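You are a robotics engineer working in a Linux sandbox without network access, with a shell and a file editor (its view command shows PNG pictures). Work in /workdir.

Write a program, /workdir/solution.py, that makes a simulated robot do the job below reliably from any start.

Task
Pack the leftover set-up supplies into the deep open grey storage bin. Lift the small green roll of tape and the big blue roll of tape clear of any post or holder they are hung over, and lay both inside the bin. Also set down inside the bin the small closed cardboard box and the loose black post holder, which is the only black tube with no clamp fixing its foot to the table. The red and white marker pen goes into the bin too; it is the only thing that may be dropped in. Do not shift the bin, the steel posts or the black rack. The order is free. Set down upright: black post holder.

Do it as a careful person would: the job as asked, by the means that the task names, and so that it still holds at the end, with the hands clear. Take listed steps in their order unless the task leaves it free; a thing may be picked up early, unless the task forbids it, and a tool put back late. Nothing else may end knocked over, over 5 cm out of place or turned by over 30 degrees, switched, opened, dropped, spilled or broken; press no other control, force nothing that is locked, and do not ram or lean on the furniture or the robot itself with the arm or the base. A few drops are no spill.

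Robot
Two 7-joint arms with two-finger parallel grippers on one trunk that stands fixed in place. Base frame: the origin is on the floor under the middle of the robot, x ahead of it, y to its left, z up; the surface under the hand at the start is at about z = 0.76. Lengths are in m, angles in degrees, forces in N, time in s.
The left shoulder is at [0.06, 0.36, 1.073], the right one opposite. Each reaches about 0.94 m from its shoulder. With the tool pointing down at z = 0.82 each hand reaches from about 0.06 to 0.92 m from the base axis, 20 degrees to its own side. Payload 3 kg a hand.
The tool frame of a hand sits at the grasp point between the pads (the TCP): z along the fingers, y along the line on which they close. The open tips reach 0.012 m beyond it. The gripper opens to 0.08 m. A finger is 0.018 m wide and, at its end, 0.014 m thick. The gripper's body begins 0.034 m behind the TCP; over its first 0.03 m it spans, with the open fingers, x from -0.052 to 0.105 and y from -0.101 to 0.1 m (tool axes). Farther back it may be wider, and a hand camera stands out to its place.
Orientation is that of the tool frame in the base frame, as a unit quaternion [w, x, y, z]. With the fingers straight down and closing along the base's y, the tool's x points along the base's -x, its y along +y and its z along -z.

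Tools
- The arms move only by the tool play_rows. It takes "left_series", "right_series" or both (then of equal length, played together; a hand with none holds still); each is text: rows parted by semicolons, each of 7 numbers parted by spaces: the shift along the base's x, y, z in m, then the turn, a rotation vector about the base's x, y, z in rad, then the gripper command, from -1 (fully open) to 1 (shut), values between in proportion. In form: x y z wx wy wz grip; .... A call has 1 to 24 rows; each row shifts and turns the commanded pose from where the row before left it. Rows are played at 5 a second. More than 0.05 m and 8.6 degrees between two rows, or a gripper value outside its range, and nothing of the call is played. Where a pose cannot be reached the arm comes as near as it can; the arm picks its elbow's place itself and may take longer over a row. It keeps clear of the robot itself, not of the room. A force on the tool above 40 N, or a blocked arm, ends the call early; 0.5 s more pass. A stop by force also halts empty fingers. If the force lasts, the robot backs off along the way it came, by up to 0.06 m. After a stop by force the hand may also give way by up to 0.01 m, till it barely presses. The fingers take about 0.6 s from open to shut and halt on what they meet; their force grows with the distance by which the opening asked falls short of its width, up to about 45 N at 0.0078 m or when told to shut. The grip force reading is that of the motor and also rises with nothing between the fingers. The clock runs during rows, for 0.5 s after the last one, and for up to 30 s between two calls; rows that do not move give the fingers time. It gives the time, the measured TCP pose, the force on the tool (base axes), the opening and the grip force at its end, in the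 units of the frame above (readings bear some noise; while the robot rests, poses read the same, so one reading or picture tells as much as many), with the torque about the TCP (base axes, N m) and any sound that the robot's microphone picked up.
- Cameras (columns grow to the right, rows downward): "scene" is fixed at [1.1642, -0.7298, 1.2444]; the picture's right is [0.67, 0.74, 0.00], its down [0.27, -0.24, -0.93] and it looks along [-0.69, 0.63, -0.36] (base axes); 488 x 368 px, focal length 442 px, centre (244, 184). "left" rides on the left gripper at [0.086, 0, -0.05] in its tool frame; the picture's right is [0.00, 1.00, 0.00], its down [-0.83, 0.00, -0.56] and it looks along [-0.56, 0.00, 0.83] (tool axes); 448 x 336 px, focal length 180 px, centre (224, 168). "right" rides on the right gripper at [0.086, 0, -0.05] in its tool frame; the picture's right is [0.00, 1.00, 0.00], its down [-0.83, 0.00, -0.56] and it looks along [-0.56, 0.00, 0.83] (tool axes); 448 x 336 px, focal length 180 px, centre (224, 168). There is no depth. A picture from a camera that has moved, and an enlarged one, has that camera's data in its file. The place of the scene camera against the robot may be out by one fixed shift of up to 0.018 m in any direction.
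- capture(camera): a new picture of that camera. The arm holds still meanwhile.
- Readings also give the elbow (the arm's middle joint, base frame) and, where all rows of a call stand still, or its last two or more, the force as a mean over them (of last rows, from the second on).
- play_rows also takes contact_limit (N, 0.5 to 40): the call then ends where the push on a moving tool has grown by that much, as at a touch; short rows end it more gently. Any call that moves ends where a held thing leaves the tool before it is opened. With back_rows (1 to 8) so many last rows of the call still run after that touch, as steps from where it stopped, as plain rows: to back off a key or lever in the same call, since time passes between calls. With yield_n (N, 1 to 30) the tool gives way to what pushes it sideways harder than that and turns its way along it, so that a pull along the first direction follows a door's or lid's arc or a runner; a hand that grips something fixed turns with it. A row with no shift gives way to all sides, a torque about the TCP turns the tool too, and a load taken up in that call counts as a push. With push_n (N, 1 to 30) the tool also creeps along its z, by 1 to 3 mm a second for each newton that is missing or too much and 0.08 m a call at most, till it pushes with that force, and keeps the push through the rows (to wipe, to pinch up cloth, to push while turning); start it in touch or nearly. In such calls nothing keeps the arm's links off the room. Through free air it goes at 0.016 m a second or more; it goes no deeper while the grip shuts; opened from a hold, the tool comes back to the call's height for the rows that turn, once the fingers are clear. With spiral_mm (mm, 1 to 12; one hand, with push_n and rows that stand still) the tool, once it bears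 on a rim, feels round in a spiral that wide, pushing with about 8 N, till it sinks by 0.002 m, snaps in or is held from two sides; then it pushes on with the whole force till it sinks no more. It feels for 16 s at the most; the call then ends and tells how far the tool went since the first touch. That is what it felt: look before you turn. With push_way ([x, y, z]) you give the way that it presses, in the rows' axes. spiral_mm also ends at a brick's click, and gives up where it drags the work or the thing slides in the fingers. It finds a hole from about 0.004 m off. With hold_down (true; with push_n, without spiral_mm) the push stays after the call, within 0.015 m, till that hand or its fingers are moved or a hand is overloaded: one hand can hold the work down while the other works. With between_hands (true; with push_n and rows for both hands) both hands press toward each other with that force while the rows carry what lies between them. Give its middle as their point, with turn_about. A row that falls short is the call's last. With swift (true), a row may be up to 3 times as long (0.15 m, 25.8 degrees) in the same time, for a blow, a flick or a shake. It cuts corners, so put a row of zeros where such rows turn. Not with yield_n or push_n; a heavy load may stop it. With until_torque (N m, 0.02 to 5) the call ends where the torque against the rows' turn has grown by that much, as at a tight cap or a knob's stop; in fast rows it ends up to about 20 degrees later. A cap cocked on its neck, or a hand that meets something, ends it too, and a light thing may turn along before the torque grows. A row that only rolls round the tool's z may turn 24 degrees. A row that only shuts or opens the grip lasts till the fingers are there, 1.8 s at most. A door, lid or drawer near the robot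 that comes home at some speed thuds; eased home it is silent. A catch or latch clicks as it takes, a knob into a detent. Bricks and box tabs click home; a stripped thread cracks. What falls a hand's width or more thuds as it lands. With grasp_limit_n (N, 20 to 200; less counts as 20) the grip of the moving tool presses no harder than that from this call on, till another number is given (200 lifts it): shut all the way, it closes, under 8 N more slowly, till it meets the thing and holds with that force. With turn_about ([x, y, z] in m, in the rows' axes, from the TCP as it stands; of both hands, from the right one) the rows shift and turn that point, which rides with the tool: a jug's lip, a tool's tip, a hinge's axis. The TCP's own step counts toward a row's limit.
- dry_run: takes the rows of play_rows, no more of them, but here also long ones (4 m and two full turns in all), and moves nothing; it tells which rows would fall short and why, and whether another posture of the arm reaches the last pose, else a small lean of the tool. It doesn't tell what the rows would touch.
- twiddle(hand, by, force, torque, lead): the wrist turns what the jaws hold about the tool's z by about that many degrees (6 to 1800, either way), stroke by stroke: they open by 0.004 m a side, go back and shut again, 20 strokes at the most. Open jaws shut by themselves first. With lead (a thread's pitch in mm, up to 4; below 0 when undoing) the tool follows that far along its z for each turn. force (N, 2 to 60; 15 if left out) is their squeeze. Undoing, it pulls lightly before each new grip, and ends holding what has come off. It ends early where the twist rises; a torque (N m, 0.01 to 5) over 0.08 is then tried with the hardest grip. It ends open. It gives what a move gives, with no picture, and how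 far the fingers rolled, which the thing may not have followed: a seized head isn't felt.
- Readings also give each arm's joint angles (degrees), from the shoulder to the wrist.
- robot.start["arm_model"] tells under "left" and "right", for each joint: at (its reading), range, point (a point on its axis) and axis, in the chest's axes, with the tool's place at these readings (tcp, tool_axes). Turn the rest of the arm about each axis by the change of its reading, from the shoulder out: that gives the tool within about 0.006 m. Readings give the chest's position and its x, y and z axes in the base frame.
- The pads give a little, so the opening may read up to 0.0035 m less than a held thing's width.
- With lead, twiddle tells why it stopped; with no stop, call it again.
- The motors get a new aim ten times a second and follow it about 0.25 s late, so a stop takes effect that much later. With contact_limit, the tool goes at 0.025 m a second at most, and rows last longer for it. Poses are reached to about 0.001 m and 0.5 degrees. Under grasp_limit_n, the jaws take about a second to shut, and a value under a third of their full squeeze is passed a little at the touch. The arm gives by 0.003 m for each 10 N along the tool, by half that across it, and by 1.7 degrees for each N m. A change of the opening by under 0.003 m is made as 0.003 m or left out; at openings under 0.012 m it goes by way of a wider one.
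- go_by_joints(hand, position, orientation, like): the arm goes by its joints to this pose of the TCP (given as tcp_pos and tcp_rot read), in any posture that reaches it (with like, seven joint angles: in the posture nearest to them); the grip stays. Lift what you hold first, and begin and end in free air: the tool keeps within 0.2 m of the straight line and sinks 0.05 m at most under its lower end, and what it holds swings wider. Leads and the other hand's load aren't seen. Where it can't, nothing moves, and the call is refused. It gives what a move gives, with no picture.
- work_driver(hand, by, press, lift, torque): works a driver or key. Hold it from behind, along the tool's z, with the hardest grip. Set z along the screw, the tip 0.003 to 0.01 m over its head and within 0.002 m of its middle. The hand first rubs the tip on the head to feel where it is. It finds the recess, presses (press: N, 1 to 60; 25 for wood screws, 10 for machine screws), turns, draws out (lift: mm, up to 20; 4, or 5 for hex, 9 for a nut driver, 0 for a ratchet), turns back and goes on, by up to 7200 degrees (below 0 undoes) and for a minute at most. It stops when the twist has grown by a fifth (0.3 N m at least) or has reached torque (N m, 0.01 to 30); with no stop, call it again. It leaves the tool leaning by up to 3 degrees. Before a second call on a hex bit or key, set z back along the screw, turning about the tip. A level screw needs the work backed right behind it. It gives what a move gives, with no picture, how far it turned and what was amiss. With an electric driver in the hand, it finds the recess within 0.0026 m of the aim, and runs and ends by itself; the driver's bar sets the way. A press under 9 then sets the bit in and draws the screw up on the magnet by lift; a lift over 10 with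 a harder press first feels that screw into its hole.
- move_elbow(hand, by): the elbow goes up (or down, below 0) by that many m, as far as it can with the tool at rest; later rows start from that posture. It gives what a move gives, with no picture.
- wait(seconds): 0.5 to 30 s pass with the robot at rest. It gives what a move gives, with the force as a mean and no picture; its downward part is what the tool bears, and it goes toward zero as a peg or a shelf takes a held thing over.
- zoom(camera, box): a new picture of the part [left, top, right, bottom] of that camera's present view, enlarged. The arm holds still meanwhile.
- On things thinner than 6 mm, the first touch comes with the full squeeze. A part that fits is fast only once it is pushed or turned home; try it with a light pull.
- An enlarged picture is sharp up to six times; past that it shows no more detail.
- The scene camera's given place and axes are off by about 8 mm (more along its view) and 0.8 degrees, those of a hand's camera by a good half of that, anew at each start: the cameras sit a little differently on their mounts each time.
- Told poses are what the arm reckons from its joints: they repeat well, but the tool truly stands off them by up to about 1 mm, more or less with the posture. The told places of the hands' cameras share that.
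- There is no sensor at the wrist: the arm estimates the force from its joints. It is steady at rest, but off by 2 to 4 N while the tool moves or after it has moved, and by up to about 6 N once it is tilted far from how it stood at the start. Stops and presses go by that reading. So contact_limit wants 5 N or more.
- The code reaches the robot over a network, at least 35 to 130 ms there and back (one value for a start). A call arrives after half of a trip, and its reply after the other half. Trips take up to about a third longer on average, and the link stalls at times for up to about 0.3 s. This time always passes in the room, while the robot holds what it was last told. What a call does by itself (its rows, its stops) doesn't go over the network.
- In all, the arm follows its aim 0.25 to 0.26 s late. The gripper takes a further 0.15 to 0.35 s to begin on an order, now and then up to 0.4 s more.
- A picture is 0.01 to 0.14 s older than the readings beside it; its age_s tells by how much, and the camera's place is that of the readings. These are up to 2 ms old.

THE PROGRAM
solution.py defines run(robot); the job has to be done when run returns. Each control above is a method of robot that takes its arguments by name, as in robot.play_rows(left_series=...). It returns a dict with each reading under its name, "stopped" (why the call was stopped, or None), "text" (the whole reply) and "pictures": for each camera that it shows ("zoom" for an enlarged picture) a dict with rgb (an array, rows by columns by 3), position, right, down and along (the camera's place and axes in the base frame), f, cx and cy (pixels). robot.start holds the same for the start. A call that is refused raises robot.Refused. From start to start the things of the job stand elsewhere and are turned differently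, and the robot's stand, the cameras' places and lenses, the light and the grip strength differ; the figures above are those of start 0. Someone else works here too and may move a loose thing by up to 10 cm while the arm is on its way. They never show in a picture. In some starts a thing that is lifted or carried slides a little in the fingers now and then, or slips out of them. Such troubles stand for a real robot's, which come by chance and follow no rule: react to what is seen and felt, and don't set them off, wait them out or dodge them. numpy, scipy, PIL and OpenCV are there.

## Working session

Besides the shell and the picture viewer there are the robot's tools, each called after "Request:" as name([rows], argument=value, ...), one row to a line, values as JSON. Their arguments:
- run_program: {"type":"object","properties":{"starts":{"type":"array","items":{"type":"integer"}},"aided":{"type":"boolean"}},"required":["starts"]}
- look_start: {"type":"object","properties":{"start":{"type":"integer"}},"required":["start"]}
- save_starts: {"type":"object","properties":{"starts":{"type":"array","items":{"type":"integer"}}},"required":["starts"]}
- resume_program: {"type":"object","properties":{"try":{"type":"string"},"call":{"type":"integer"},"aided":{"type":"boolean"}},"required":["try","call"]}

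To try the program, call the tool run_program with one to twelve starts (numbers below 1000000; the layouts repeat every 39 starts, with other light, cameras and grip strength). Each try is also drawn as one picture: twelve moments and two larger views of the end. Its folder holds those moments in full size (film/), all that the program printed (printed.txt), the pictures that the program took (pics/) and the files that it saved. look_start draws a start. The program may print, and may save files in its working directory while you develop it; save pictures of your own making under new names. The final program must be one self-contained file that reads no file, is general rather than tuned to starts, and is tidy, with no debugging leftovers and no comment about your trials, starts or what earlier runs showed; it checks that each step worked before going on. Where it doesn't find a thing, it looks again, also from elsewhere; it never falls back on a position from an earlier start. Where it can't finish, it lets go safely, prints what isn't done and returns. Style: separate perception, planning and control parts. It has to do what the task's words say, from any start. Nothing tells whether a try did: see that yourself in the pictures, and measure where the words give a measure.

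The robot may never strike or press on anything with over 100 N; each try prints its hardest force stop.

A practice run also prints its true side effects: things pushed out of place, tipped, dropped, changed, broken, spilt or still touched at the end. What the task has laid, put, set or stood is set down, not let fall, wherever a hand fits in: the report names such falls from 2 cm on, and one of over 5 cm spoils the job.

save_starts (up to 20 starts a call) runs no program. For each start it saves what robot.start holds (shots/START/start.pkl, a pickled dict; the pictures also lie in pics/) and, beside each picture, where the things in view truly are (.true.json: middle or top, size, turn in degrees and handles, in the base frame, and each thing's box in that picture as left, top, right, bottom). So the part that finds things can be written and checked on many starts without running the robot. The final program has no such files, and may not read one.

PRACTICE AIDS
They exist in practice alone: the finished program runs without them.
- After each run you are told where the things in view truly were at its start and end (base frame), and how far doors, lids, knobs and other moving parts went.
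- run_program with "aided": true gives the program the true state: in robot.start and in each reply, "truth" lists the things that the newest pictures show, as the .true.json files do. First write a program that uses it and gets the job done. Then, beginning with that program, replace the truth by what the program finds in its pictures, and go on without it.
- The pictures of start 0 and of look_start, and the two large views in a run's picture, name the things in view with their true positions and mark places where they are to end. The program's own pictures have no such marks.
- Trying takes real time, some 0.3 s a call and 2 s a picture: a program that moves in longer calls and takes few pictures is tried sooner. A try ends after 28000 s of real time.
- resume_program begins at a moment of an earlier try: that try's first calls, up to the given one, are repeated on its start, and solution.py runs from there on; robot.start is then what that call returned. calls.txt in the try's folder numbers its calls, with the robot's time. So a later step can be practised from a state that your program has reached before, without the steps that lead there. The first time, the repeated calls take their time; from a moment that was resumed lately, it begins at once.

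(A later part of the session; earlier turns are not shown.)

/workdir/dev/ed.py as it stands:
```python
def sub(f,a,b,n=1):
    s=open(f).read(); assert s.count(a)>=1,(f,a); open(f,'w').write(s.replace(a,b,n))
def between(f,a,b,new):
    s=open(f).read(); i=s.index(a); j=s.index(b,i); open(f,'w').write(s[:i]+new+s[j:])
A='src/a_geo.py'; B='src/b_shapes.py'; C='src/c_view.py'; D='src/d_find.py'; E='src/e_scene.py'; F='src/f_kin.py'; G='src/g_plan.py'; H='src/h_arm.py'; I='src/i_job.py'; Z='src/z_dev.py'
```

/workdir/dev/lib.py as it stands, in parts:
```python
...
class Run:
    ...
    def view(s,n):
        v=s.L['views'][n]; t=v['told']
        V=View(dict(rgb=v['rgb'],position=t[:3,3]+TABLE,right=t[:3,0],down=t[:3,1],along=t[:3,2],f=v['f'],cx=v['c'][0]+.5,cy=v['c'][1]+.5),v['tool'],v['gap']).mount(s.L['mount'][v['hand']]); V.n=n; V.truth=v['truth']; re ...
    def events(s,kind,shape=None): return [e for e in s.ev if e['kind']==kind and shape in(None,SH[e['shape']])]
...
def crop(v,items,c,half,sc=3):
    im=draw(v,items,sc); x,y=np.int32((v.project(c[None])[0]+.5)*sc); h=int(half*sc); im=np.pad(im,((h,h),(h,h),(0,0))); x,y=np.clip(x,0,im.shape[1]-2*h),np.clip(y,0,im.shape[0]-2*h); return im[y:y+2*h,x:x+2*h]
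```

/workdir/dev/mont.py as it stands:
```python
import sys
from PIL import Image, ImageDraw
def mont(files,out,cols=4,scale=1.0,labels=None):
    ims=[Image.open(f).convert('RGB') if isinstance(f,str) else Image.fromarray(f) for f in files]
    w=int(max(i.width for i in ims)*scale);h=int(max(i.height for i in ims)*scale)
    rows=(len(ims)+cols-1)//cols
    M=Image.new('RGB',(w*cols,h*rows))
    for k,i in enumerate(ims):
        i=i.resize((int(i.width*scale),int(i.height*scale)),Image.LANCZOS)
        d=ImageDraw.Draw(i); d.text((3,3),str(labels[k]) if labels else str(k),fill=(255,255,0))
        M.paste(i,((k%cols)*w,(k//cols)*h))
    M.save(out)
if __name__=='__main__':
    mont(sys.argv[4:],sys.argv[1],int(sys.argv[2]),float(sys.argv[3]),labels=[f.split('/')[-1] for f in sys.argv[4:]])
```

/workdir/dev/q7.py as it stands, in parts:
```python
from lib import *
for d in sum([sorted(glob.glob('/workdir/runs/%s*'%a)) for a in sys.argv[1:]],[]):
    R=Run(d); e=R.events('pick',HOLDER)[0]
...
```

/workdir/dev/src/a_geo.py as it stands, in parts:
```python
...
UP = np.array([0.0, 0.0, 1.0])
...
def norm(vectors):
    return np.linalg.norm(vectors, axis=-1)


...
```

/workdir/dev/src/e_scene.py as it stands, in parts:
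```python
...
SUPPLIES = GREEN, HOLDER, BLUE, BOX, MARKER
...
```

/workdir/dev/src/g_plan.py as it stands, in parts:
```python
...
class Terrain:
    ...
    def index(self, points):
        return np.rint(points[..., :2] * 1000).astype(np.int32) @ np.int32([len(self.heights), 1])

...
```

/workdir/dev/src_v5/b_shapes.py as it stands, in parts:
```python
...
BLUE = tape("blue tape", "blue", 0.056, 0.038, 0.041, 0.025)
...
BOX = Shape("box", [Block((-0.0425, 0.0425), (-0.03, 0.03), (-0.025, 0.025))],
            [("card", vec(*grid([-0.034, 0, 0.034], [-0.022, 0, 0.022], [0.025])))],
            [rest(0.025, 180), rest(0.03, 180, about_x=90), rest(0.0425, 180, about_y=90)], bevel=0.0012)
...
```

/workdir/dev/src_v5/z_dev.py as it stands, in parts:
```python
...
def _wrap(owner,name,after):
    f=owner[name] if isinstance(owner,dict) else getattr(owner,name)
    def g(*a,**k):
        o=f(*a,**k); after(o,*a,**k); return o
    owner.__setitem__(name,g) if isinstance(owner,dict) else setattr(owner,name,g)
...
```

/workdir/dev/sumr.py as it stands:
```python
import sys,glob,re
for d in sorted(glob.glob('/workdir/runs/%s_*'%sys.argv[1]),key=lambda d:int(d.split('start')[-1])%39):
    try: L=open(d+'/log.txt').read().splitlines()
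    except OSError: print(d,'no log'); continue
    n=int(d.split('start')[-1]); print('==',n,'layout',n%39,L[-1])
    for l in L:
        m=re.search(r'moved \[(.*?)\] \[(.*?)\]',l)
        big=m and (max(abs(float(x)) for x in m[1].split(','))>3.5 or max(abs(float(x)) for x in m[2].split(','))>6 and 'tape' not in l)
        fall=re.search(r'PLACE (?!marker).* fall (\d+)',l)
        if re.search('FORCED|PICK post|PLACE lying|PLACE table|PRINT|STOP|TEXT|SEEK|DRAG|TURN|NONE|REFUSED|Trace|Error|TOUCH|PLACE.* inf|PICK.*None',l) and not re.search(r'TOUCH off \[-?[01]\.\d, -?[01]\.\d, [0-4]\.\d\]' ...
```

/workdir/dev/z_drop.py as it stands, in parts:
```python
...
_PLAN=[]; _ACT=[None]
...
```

View /workdir/runs/027_start178/film.png

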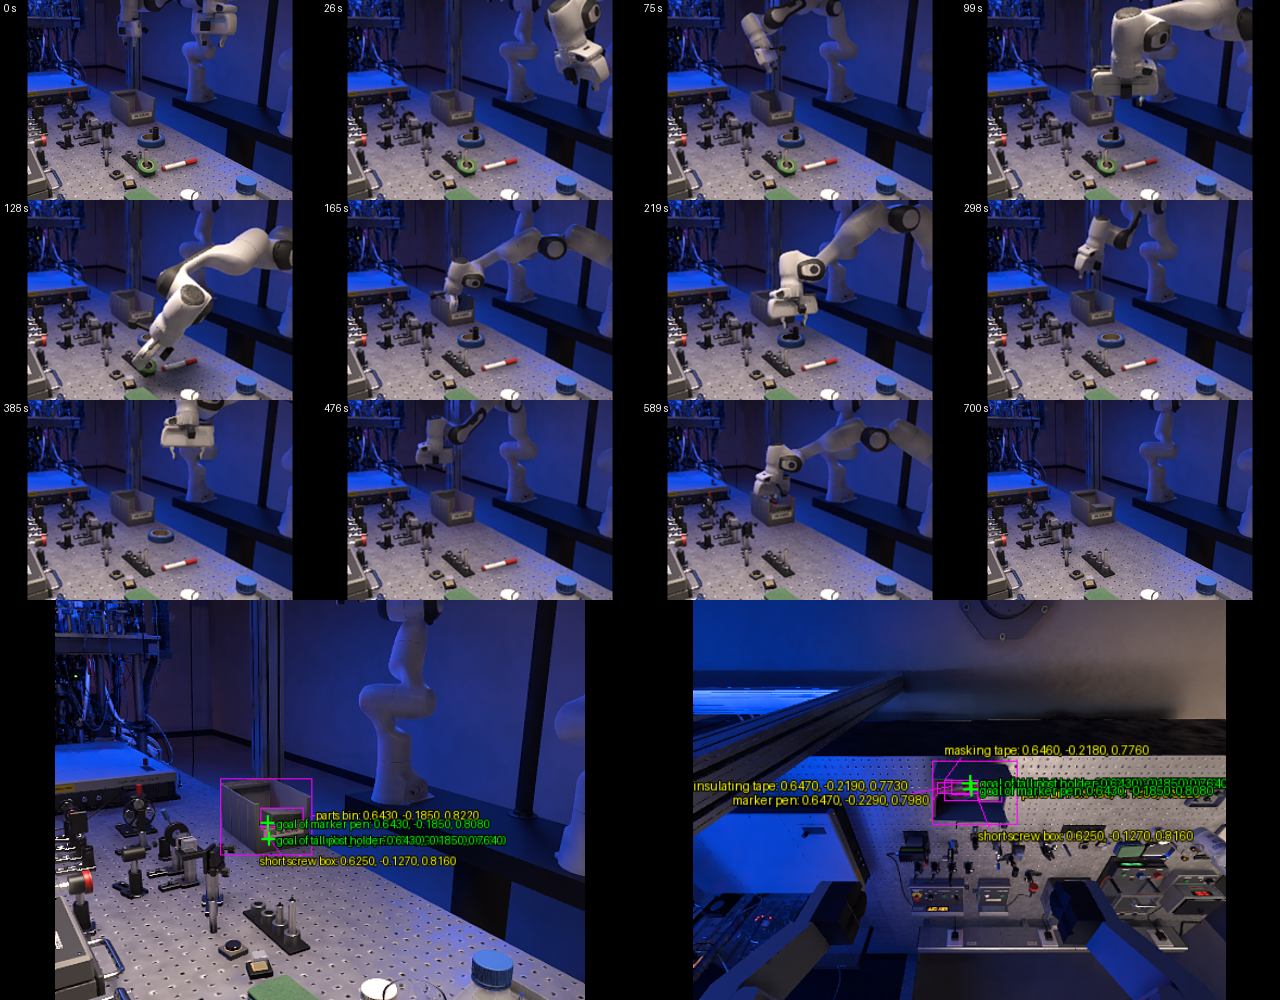

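```bash
cd /workdir/dev && python sumr.py 027 | grep -v "TURN green\|PICK post holder\|Everything\|TEXT" | cut -c1-165 | grep -v "^   \[3.*178" | head -70
```

```text
== 198 layout 3 [346 609s 102c] end
   [ 79 146s  44c] PLACE green tape inf
   [ 79 146s  44c] PRINT green tape: it cannot be set down there as it is held
   [ 80 149s  44c] PLACE table green tape 0.2 tool [0.473, 0.094, 0.019] [-75.0, 18.0, -1.0] rest [0.473, 0.093, 0.009] fall 0
   [236 424s  84c] PICK box None inf cramped
   [236 424s  85c] DRAG box right 3.0 [0.486, -0.404, 0.066] [75.0, -0.0, 0.0] [-0.035, -0.061, 0.0]
   [259 460s  89c]    SEEK box [58, 59, 60] 1.28 [0.463, -0.447, 0.025] err [-0.4, -0.1, 0.0] yaw 0.1 tilt 0/0
== 209 layout 14 [317 554s  95c] end
   [ 78 142s  41c] PLACE green tape inf
   [ 78 142s  41c] PRINT green tape: it cannot be set down there as it is held
   [ 79 144s  41c] PLACE table green tape 1.0 tool [0.374, 0.11, 0.021] [-79.0, 16.0, -7.0] rest [0.373, 0.111, 0.009] fall 2
   [165 297s  61c] STOP play_rows stopped in row 14 (right hand): the force on the tool changed by as much as was asked; the commanded pose now  [0.4, 0.3, 3.0]
== 173 layout 17 [301 544s  85c] end
   [135 251s  51c] STOP play_rows stopped in row 14 (left hand): the force on the tool changed by as much as was asked; the commanded pose now l [0.1, 1.5, 0.8]
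   [270 493s  79c]    in_hand marker pen 61 1.10/1.10 moved [0.5, -0.6, -4.4] [-0.0, -2.0, 1.0] gap 0.0158 err [-1.2, 0.0, 4.1] yaw -0.3 tilt 3/0
== 174 layout 18 [280 496s  89c] end
== 175 layout 19 [288 499s  85c] end
   [ 75 140s  43c] PLACE green tape 8.9 tool [0.008, 0.03, 0.052] [-165.0, 20.0, -19.0] rest [0.009, 0.033, 0.013] fall 30
   [128 228s  52c] STOP play_rows stopped in row 14 (right hand): the force on the tool changed by as much as was asked; the commanded pose now  [0.6, 1.3, -0.6]
== 177 layout 21 [351 605s 110c] end
   [135 235s  53c] STOP play_rows stopped in row 14 (left hand): the force on the tool changed by as much as was asked; the commanded pose now l [1.1, 0.0, -0.6]
   [168 293s  65c] STOP play_rows stopped in row 4 (left hand): the held thing left the tool; the commanded pose is now the measured one [1.0, -0.9, -0.8]
   [168 293s  65c]    TOUCH off [0.1, -0.2, -57.2] F [1.0, -0.9, -0.8] gap 0.0
   [168 293s  65c] PRINT blue tape: stopped in row 4 (left hand): the held thing left the tool; the commanded pose is now the measured one
   [180 310s  68c]    SEEK blue tape [41, 42, 43] 1.48 [0.568, 0.03, 0.012] err [-0.7, -1.0, 0.5]  tilt 0/0
   [187 334s  76c] PRINT blue tape: it is no longer where it was
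   [198 350s  80c]    SEEK blue tape [45, 46, 47] 1.46 [0.562, -0.024, 0.012] err [-1.4, -0.4, 0.5]  tilt 0/0
   [227 404s  90c]    in_hand blue tape 54 1.38/1.38 moved [0.5, -1.5, 5.1] [0.0, 3.0, -1.0] gap 0.0156 err [-1.0, -0.2, 0.2]  tilt 10/10
   [329 569s 105c]    in_hand marker pen 75 1.10/1.09 moved [-2.2, 1.5, 4.0] [-2.0, 5.0, 0.0] gap 0.0156 err [-1.2, -2.4, -1.2] yaw 0.0 tilt 5/5
== 178 layout 22 [356 700s 209c] end
   [135 243s  50c] STOP play_rows stopped in row 12 (left hand): the held thing left the tool; the commanded pose is now the measured one [-1.0, -0.8, -0.2]
   [135 243s  50c]    TOUCH off [-0.2, 0.0, 80.3] F [-1.0, -0.8, -0.2] gap 0.0288
   [136 245s  50c] PRINT post holder: it has slipped out of the fingers
   [152 267s  90c]    SEEK post holder [33, 34, 35] 1.10 [0.637, -0.126, 0.018] err [-0.2, 0.7, -0.7] yaw -180.0 tilt 87/93
   [160 306s  95c] TURN post holder None inf True
   [178 346s 104c] PRINT blue tape: it is no longer where it was
   [188 362s 108c]    SEEK blue tape [43, 44, 45] 1.47 [0.661, 0.116, 0.012] err [-0.3, 0.9, 0.5]  tilt 0/0
   [215 417s 119c]    in_hand blue tape 51 1.40/1.40 moved [0.7, -0.4, 7.0] [0.0, -0.0, -0.0] gap 0.0154 err [0.8, 0.1, -0.3]  tilt 0/0
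   [220 423s 120c]    in_hand blue tape 52 1.42/1.42 moved [-0.7, -0.7, 7.4] [3.0, -1.0, -1.0] gap 0.0151 err [0.1, -0.7, -0.3]  tilt 13/13
   [311 576s 138c]    in_hand marker pen 72 1.04/1.03 moved [-6.4, -0.2, 5.3] [1.0, -2.0, -1.0] gap 0.019 err [6.8, -1.1, -4.3] yaw 0.2 tilt 1/3
   [345 626s 172c]    SEEK post holder [77, 78, 79] 0.84 [0.62, -0.211, 0.038] err [-22.4, -80.5, 21.6] yaw 99.9 tilt 84/93
   [353 665s 208c]    SEEK post holder [80, 81, 82] 0.81 [0.726, -0.111, 0.014] err [84.2, 21.4, -1.9] yaw 86.9 tilt 87/93
   [353 665s 209c] TURN post holder None inf True
   [356 700s 209c] PRINT Not done: post holder
== 179 layout 23 [285 514s  83c] end
   [ 73 141s  41c] PLACE green tape 9.0 tool [0.011, 0.039, 0.053] [-165.0, 11.0, -26.0] rest [0.009, 0.044, 0.013] fall 30
   [126 233s  50c] STOP play_rows stopped in row 14 (left hand): the force on the tool changed by as much as was asked; the commanded pose now l [1.7, 0.0, -1.1]
== 182 layout 26 [294 515s  94c] end
   [117 212s  51c] STOP play_rows stopped in row 14 (left hand): the force on the tool changed by as much as was asked; the commanded pose now l [-0.7, -1.9, 1.4]
   [150 269s  62c] STOP play_rows stopped in row 6 (left hand): the held thing left the tool; the commanded pose is now the measured one [0.6, 1.4, -2.7]
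   [150 269s  62c]    TOUCH off [0.6, -0.3, -46.7] F [0.6, 1.4, -2.7] gap 0.0
   [150 269s  62c] PRINT blue tape: stopped in row 6 (left hand): the held thing left the tool; the commanded pose is now the measured one
   [161 284s  66c]    SEEK blue tape [41, 42, 43] 1.44 [0.673, 0.129, 0.012] err [0.2, -0.0, 0.5]  tilt 0/0
== 184 layout 28 [357 637s 123c] end
   [ 69 137s  42c] PLACE green tape 8.4 tool [0.009, 0.031, 0.054] [-165.0, 19.0, -21.0] rest [0.009, 0.034, 0.013] fall 31
   [ 73 143s  42c] STOP go_by_joints stopped (left hand): the held thing left the tool; the commanded pose is now the measured one [0.6, 0.9, 0.5]
   [ 73 143s  42c] PRINT green tape: stopped (left hand): the held thing left the tool; the commanded pose is now the measured one
   [ 83 156s  57c]    SEEK green tape [22, 23, 24] 0.97 [0.586, -0.107, 0.011] err [-0.7, 0.0, -1.6]  tilt 0/0
   [145 273s  73c] STOP play_rows stopped in row 16 (left hand): the held thing left the tool; the commanded pose is now the measured one [0.7, -0.5, 1.4]
   [145 273s  73c]    TOUCH off [0.5, 0.5, -3.0] F [0.7, -0.5, 1.4] gap 0.0
   [145 273s  73c] PRINT blue tape: stopped in row 16 (left hand): the held thing left the tool; the commanded pose is now the measured one
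   [157 291s  77c]    SEEK blue tape [40, 41, 42] 1.48 [0.643, 0.288, 0.012] err [-1.0, -0.2, 0.5]  tilt 0/0
   [180 335s  83c] STOP go_by_joints stopped (left hand): the held thing left the tool; the commanded pose is now the measured one [1.7, -0.8, 2.1]
   [180 335s  83c] PRINT blue tape: stopped (left hand): the held thing left the tool; the commanded pose is now the measured one
   [194 356s  87c]    SEEK blue tape [49, 50, 51] 1.41 [0.632, 0.157, 0.012] err [0.2, 0.1, 0.5]  tilt 0/0
   [257 473s 105c] STOP play_rows stopped in row 15 (right hand): the held thing left the tool; the commanded pose is now the measured one [1.3, -3.3, -2.0]
   [257 473s 105c]    TOUCH off [0.3, -0.3, -4.3] F [1.3, -3.3, -2.0] gap 0.051
   [257 473s 105c] PRINT box: stopped in row 15 (right hand): the held thing left the tool; the commanded pose is now the measured one
   [269 488s 108c]    SEEK box [64, 65, 66] 1.29 [0.699, -0.28, 0.025] err [0.5, 0.0, 0.0] yaw 0.6 tilt 0/0
== 185 layout 29 [334 603s  87c] end
```

```bash
cd /workdir/dev && cat > m5.py <<'E'
from lib import *
ims=[]
for d in sum([sorted(glob.glob('/workdir/runs/%s*'%a)) for a in sys.argv[1:]],[]):
    R=Run(d); e=R.events('settled')[-1]; B=e['poses']['bin']
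    v=min([R.view(n) for n in e['views']],key=lambda v:norm((v.eye-B[:3,3])[:2]))
    im=crop(v,[],B[:3,3]+0.03*UP,95,1.7).copy(); cv2.putText(im,d.split('start')[-1],(4,16),0,.6,(255,255,0),2); ims.append(im)
while len(ims)%4: ims.append(ims[0]*0)
cv2.imwrite('v/m.png',np.vstack([np.hstack(ims[i:i+4]) for i in range(0,len(ims),4)])[...,::-1])
E
python m5.py 027
```

```text
(no output)
```

View /workdir/dev/v/m.png

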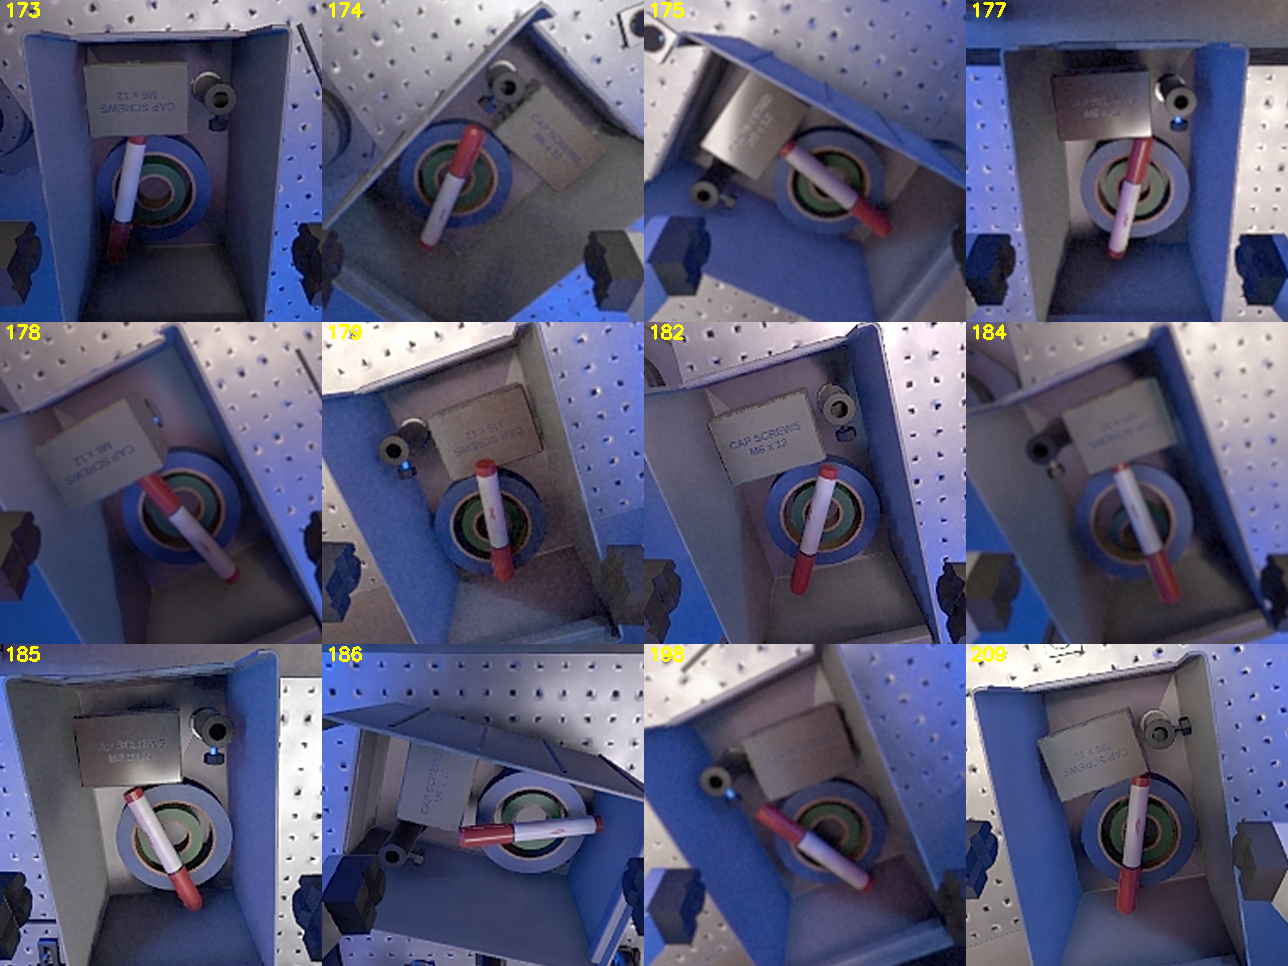

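```bash
cd /workdir/dev && cat z_drop.py buildx.sh; cat src/d_find.py
```

```text
# ---- forced drops (dev) ----
import zlib as _zl
_PLAN=[]; _ACT=[None]
_wrap(Load,'__init__',lambda o,l,arm,s,p:_ACT.__setitem__(0,l))
_play=Arm.play; _hop=Arm.hop
def _due(arm,phase):
    return _PLAN and _ACT[0] is not None and _ACT[0].arm is arm and arm.opening==0 and _PLAN[0][:2]==(_ACT[0].shape,phase)
def _drop(arm,steps,frac):
    k=int(frac*len(steps)); gap=arm.gap
    if k: _play(arm,steps[:k])
    _say('FORCED DROP',_PLAN[0][0].name,_PLAN[0][1],'at',_r(_ACT[0].pose[:3,3],3),'bin',_r((inverse(_JOB[0].scene.poses[BIN])@_ACT[0].pose)[:2,3],3)); _PLAN.pop(0)
    arm.opening=min(gap+0.012,OPEN); _play(arm,np.r_[steps[k:k+1],np.zeros((2,6))]); _play(arm,np.array([[0,0,max(0,min(.05,.15-arm.pose[2,3])),0,0,0]])); arm.opening=0; _play(arm,np.zeros((4,6)))
    arm.reading=dict(arm.reading,stopped='forced: the held thing left the tool'); return False
def _p(arm,steps,**o):
    dz=steps[:,2].sum()
    for phase,ok in (('lift',dz>.06 and o),('rise',dz>.035 and not o),('down',dz<-.05 and o)):
        if ok and _due(arm,phase): return _drop(arm,steps,_PLAN[0][2])
    return _play(arm,steps,**o)
def _h(arm,goal,joints):
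    if _due(arm,'travel'):
        d=norm((goal-arm.pose)[:2,3]); left=_PLAN[0][2]
        if d>left: return _drop(arm,arm.steps_to(goal,0.02),left/d)
        _PLAN[0]=(*_PLAN[0][:2],left-d)
    return _hop(arm,goal,joints)
Arm.play=_p; Arm.hop=_h
_run=run
def run(robot):
    rng=np.random.default_rng(_zl.crc32(robot.start['pictures']['scene']['rgb'].tobytes()))
    for shape,phases in DROPS:
        ph=phases[rng.integers(len(phases))]
        _PLAN.append((shape,ph,rng.uniform(.02,.2) if ph=='travel' else rng.uniform(0,.8) if ph=='down' else rng.uniform(.1,1)))
    if ONLY:
        pack=Job.pack; Job.pack=lambda job,s:s in ONLY and pack(job,s)
    _run(robot)
#!/bin/sh
# buildx.sh "DROPS=...;ONLY=..."
cd /workdir/dev
cat src/[a-i]_*.py src/z_dev.py z_drop.py > ../solution.py; echo "$1" >> ../solution.py
python -c "import runpy; runpy.run_path(\"../solution.py\")" && wc -l ../solution.py
# ======================================================================================
# Perception: finding a thing and fitting its model to the pictures' edges
# ======================================================================================

def ramp(values, low, high):
    return np.clip((values - low) / (high - low), 0, 1)


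def colour_maps(view):
    """For each kind of surface, how much each pixel looks like it."""
    red, green, blue = cv2.split(blur(view.log, 0.7))
    light = (red + green + blue) / 3
    rows, columns = np.indices(light.shape)
    bare = view.bare[cell_of(view.cast(vec(columns.ravel(), rows.ravel())))].reshape(light.shape)
    shade = (np.median(light[bare]) if bare.any() else np.percentile(light, 70)) - light
    solid, black = 1.0 - bare, ramp(shade, 0.5, 0.9)
    reddish = ramp(np.minimum(red - green, red - blue + 0.25), 0.2, 0.45)
    maps = dict(solid=solid, black=black, red=reddish, white=(1 - reddish) * (1 - black),
                card=solid * (1 - ramp(shade, 0.9, 1.3)) * (1 - ramp(green - np.maximum(red, blue), 0.1, 0.2)),
                blue=solid * ramp(blue - red, 0.1, 0.35),
                green=ramp(np.minimum(green - red, 2 * green - red - blue), 0.08, 0.25))
    return {name: image.astype(np.float32) for name, image in maps.items()}


def edge_field(image, sigma, floor):
    """For each pixel, how clearly an edge runs there: cosine and sine of twice its normal's angle."""
    down, right = np.gradient(blur(image, sigma), axis=(0, 1))
    xx, xy, yy = (blur(dot(a, b), 0.7) for a, b in ((right, right), (right, down), (down, down)))
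    return np.dstack([xx - yy, 2 * xy]) / (xx + yy + floor ** 2)[..., None]


def double_angle(normals):
    x, y = np.moveaxis(unit(normals), -1, 0)
    return vec(x * x - y * y, 2 * x * y)


class Finder:
    """Finds things in views that show one state of the room. covers are the shapes and poses that may
    hide them, and misgiving tells how much less a match counts at a pose."""

    PAD = 40

    def __init__(self, views, covers=(), misgiving=lambda shape, pose: 0):
        self.views, self.covers, self.misgiving, self.planes = views, covers, misgiving, {}

    def plane(self, height, colour=None):
        """The views' mean edge field, or colour, on a level plane; a map of every second cell."""
        key = round(height, 3), colour
        if key not in self.planes:
            cells = CELLS[::2, ::2] if colour else CELLS
            total, weight = 0, 0.7 if len(self.views) > 2 else 0.01
            for view in self.views:
                pixels = view.project(vec(cells[..., 0], cells[..., 1], height))
                valid = (sample(view.unmasked, pixels) > 0.99) & (norm(cells - view.eye[:2]) < 1.5 * view.eye[2])
                valid = cv2.erode(valid.astype(np.float32), np.ones((3, 3)))[..., None]
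                if colour:
                    image = sample(view.colours[colour], pixels)[..., None]
                else:
                    image = edge_field(sample(view.smooth, pixels), 0.7, 0.03)
                total, weight = total + image * valid, weight + valid
            image = total / weight
            self.planes[key] = [np.pad(c if colour else blur(c, 0.7)[::2, ::2], self.PAD) for c in np.moveaxis(image, -1, 0)]
        return self.planes[key]

    def guesses(self, shape, lie, area, count):
        """Poses where the thing, seen from above in one of its rests, matches best."""
        resting, period = lie
        edges = move_edges(resting, shape.edges(resting, 10 * UP))
        edges = edges[(np.abs(edges[:, 1, 2]) < 0.3) & (edges[:, 0, 2] > 0.4 * edges[:, 0, 2].max())]
        rows, columns = np.nonzero(area[::2, ::2])
        top, left, height, width = rows.min(), columns.min(), np.ptp(rows) + 1, np.ptp(columns) + 1
        step = np.degrees(0.005 / norm(edges[:, 0, :2]).max())
        best, best_yaw = np.full((height, width), -9.0), np.zeros((height, width))
        for yaw in np.arange(0, period or 1, step):
            pose = frame(rotation=turned(yaw))
            turned_edges = move_edges(pose, edges)
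            normals = double_angle(vec(turned_edges[:, 1, 0], -turned_edges[:, 1, 1]))
            terms = [(point, None, normal / len(edges)) for point, normal in zip(turned_edges[:, 0], normals)]
            terms += [(point, colour, [0.6 / len(points) / len(shape.paint)])
                      for colour, points in shape.paint for point in carry(pose @ resting, points)]
            score = np.zeros((height, width), np.float32)
            for point, colour, weights in terms:
                row, column = np.rint(point[:2] / (2 * CELL)).astype(int) + (top, left) + self.PAD
                level = round(point[2] / 0.008) * 0.008 if colour else round(point[2] / 0.002) * 0.002
                for image, weight in zip(self.plane(level, colour), weights):
                    score += np.float32(weight) * image[row:row + height, column:column + width]
            best_yaw[score > best] = yaw
            best = np.maximum(best, score)
        peaks = (best == ndimage.maximum_filter(best, 7)) & area[::2, ::2][top:top + height, left:left + width]
        ranked = np.argwhere(peaks)[np.argsort(-best[peaks])[:count]]
        return [frame((*CELLS[2 * (i + top), 2 * (j + left)], 0), turned(best_yaw[i, j])) @ resting for i, j in ranked]

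    def in_sight(self, view, points):
        seen = sample(view.unmasked, view.project(points)) > 0.99
        for shape, pose in self.covers:
            seen &= ~shape.hides(carry(inverse(pose), points), carry(inverse(pose), view.eye[None])[0])
        return seen

    def outlines(self, shape, pose):
        """Each view that shows the thing, with the edges that it shows and its pixels to the metre."""
        for view in self.views:
            edges = shape.edges(pose, view.eye)
            seen = self.in_sight(view, carry(pose, edges[:, 0]))
            if seen.sum() > 0.15 * len(edges) and norm(pose[:2, 3] - view.eye[:2]) < 1.5 * max(view.eye[2], 0.1):
                yield view, edges[seen], view.focal / norm(pose[:3, 3] - view.eye)

    def match(self, shape, pose, variants=None, slack=0.0006, unseen=20):
        """How well the pictures show the thing at a pose, or at each of many variants of it.
        The more edge points are taken as unseen, the more it counts how much of the thing shows."""
        poses = pose if variants is None else variants
        total, count = np.zeros(poses.shape[:-2]), unseen
        for view, edges, scale in self.outlines(shape, pose):
            sigma = max(0.6, slack * scale)
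            pixels = view.project(carry(poses, edges[:, 0]))
            along = view.project(carry(poses, edges[:, 0] + 0.001 * edges[:, 1])) - pixels
            fits = -dot(sample(view.edge_field(round(sigma, 1)), pixels), double_angle(along)).mean(-1)
            for colour, points in shape.paint:
                shown = self.in_sight(view, carry(pose, points))
                if view.focal / scale < 0.16 and colour in ("card", "white"):
                    colour = "solid"  # so close, it lies in the hand's shadow
                if shown.any():
                    alike = sample(view.colours[colour], view.project(carry(poses, points[shown])))
                    fits += 0.6 / len(shape.paint) * alike.mean(-1)
            total, count = total + fits * len(edges), count + len(edges)
        return total / count

    def fit(self, shape, pose, freedom, reach=0.005):
        """Move the model onto the edges in the pictures. Each row of freedom is a shift and
        a turn about the thing's origin that it may make, as large as is to be expected."""
        moved = np.zeros(len(freedom))
        for span in (reach, 0.6 * reach, 0.002, 0.001):
            parts = [self.crossings(*outline, pose, freedom, span) for outline in self.outlines(shape, pose)]
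            if not parts:
                break
            offsets, strengths, slopes = map(np.vstack, zip(*parts))
            step = np.zeros(len(freedom))
            for width in np.repeat([0.5, 0.35, 0.25], 3):
                weights = strengths * np.exp(-0.5 * ((offsets - (slopes @ step)[:, None]) / width) ** 2)
                target = dot(weights, offsets) / (weights.sum(1) + 1e-9)
                trust = slopes.T * weights.sum(1) / (weights.sum(1) + 0.3)
                step = np.linalg.solve(trust @ slopes + np.eye(len(step)), trust @ target - moved)
            moved += step
            pose = nudged(pose, step @ freedom)
        return pose

    @staticmethod
    def crossings(view, edges, scale, pose, freedom, span):
        """Picture edges across each model edge: their offsets and strengths, and how the model's
        edge moves with each freedom; offsets are in units of the span that was searched."""
        span = max(span * scale, 2.0)
        pixels = view.project(carry(pose, edges[:, 0]))
        along = unit(view.project(carry(pose, edges[:, 0] + 0.001 * edges[:, 1])) - pixels)
        across = along[:, ::-1] * (1, -1)
        offsets = np.linspace(-1, 1, 41)
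        lines = pixels[:, None] + span * offsets[:, None] * across[:, None]
        image, half = blur(view.log, max(0.6, span / 12)), max(0.6, span / 12) * across[:, None]
        beside = lines + np.linspace(-0.002, 0.002, 5)[:, None, None, None] * scale * along[:, None]
        contrast = norm((sample(image, beside + half) - sample(image, beside - half)).mean(0))
        peaks = (contrast == ndimage.maximum_filter1d(contrast, 7, axis=1)) & (np.abs(offsets) < 1)
        strengths = peaks * contrast ** 2 / (contrast ** 2 + 0.08 ** 2)
        slopes = dot(view.project(carry(nudged(pose, 0.01 * freedom), edges[:, 0])) - pixels, across).T
        return np.broadcast_to(offsets, strengths.shape), strengths, slopes / 0.01 / span

    def best_fit(self, shape, guesses, freedom, reach=0.005):
        poses = [self.fit(shape, pose, freedom, reach) for pose in guesses]
        return clearest(*[Sighting(pose, float(self.match(shape, pose)) - self.misgiving(shape, pose)) for pose in poses])

    def search(self, shape, area, rests):
        """The best pose within an area."""
        return self.best_fit(shape, [pose for lie in rests for pose in self.guesses(shape, lie, area, 3)], ON_TOP)

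    def hunt(self, shape, pose, freedom):
        """The best pose close to an expected one, within about twice each freedom."""
        scatter = np.random.default_rng(0).normal(size=(1500, len(freedom))) @ freedom
        variants = nudged(pose, scatter)
        guesses = [pose]
        for guess in variants[np.argsort(-self.match(shape, pose, variants, 0.0025))[:4]]:
            close = nudged(guess, 0.25 * scatter[:300])
            guesses.append(close[np.argmax(self.match(shape, guess, close, 0.0012))])
        return self.best_fit(shape, guesses, freedom, 0.003)

    def spin(self, pose, freedom):
        """The best pose of the holder with its knob anywhere round it and, if it has fallen, its foot at either end."""
        def merit(guess):
            return self.match(HOLDER, guess, slack=0.001, unseen=50 * len(self.views)) - self.misgiving(HOLDER, guess)

        ways = (pose, pose @ frame(rotation=turned(0, 180)))[:1 + (pose[2, 2] < 0.8)]
        guesses = [max(self.fit(HOLDER, way, freedom) @ frame(rotation=turned(np.arange(0, 360, 12))), key=merit) for way in ways]
        return self.best_fit(HOLDER, guesses, freedom, 0.003)


@dataclass
class Sighting:
    pose: np.ndarray = None
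    match: float = -np.inf


def clearest(*sightings):
    return max((Sighting(), *sightings), key=lambda found: found.match)


def preferred(plain, other):
    """The plainer of two sightings, unless the other one matches clearly better."""
    return other if other.match > plain.match + 0.07 else plain


ON_TOP = np.diag([0.01, 0.01, 0, 0, 0, 0.2])[[0, 1, 5]]
LOOSE = np.diag([0.006, 0.006, 0.005, 0.12, 0.12, 0.12])
```

```bash
cd /workdir/dev && python - <<'E'
from ed import *
sub('z_drop.py',"_wrap(Load,'__init__',lambda o,l,arm,s,p:_ACT.__setitem__(0,l))","""def _new(o,l,arm,s,p):
    _ACT[0]=l
    while _PLAN and SUPPLIES.index(_PLAN[0][0])<SUPPLIES.index(s): _PLAN.pop(0)
_wrap(Load,'__init__',_new)""")
sub('z_drop.py',"rng.uniform(.02,.2)","rng.uniform(.02,.15 if shape is BOX or shape is BLUE else .32)")
E
./buildx.sh "DROPS=[(GREEN,['rise','travel','travel','down']),(BLUE,['travel','travel','down']),(BOX,['travel','travel','down']),(MARKER,['rise','travel','travel'])]; ONLY=[]"
```

```text
1941 ../solution.py
```

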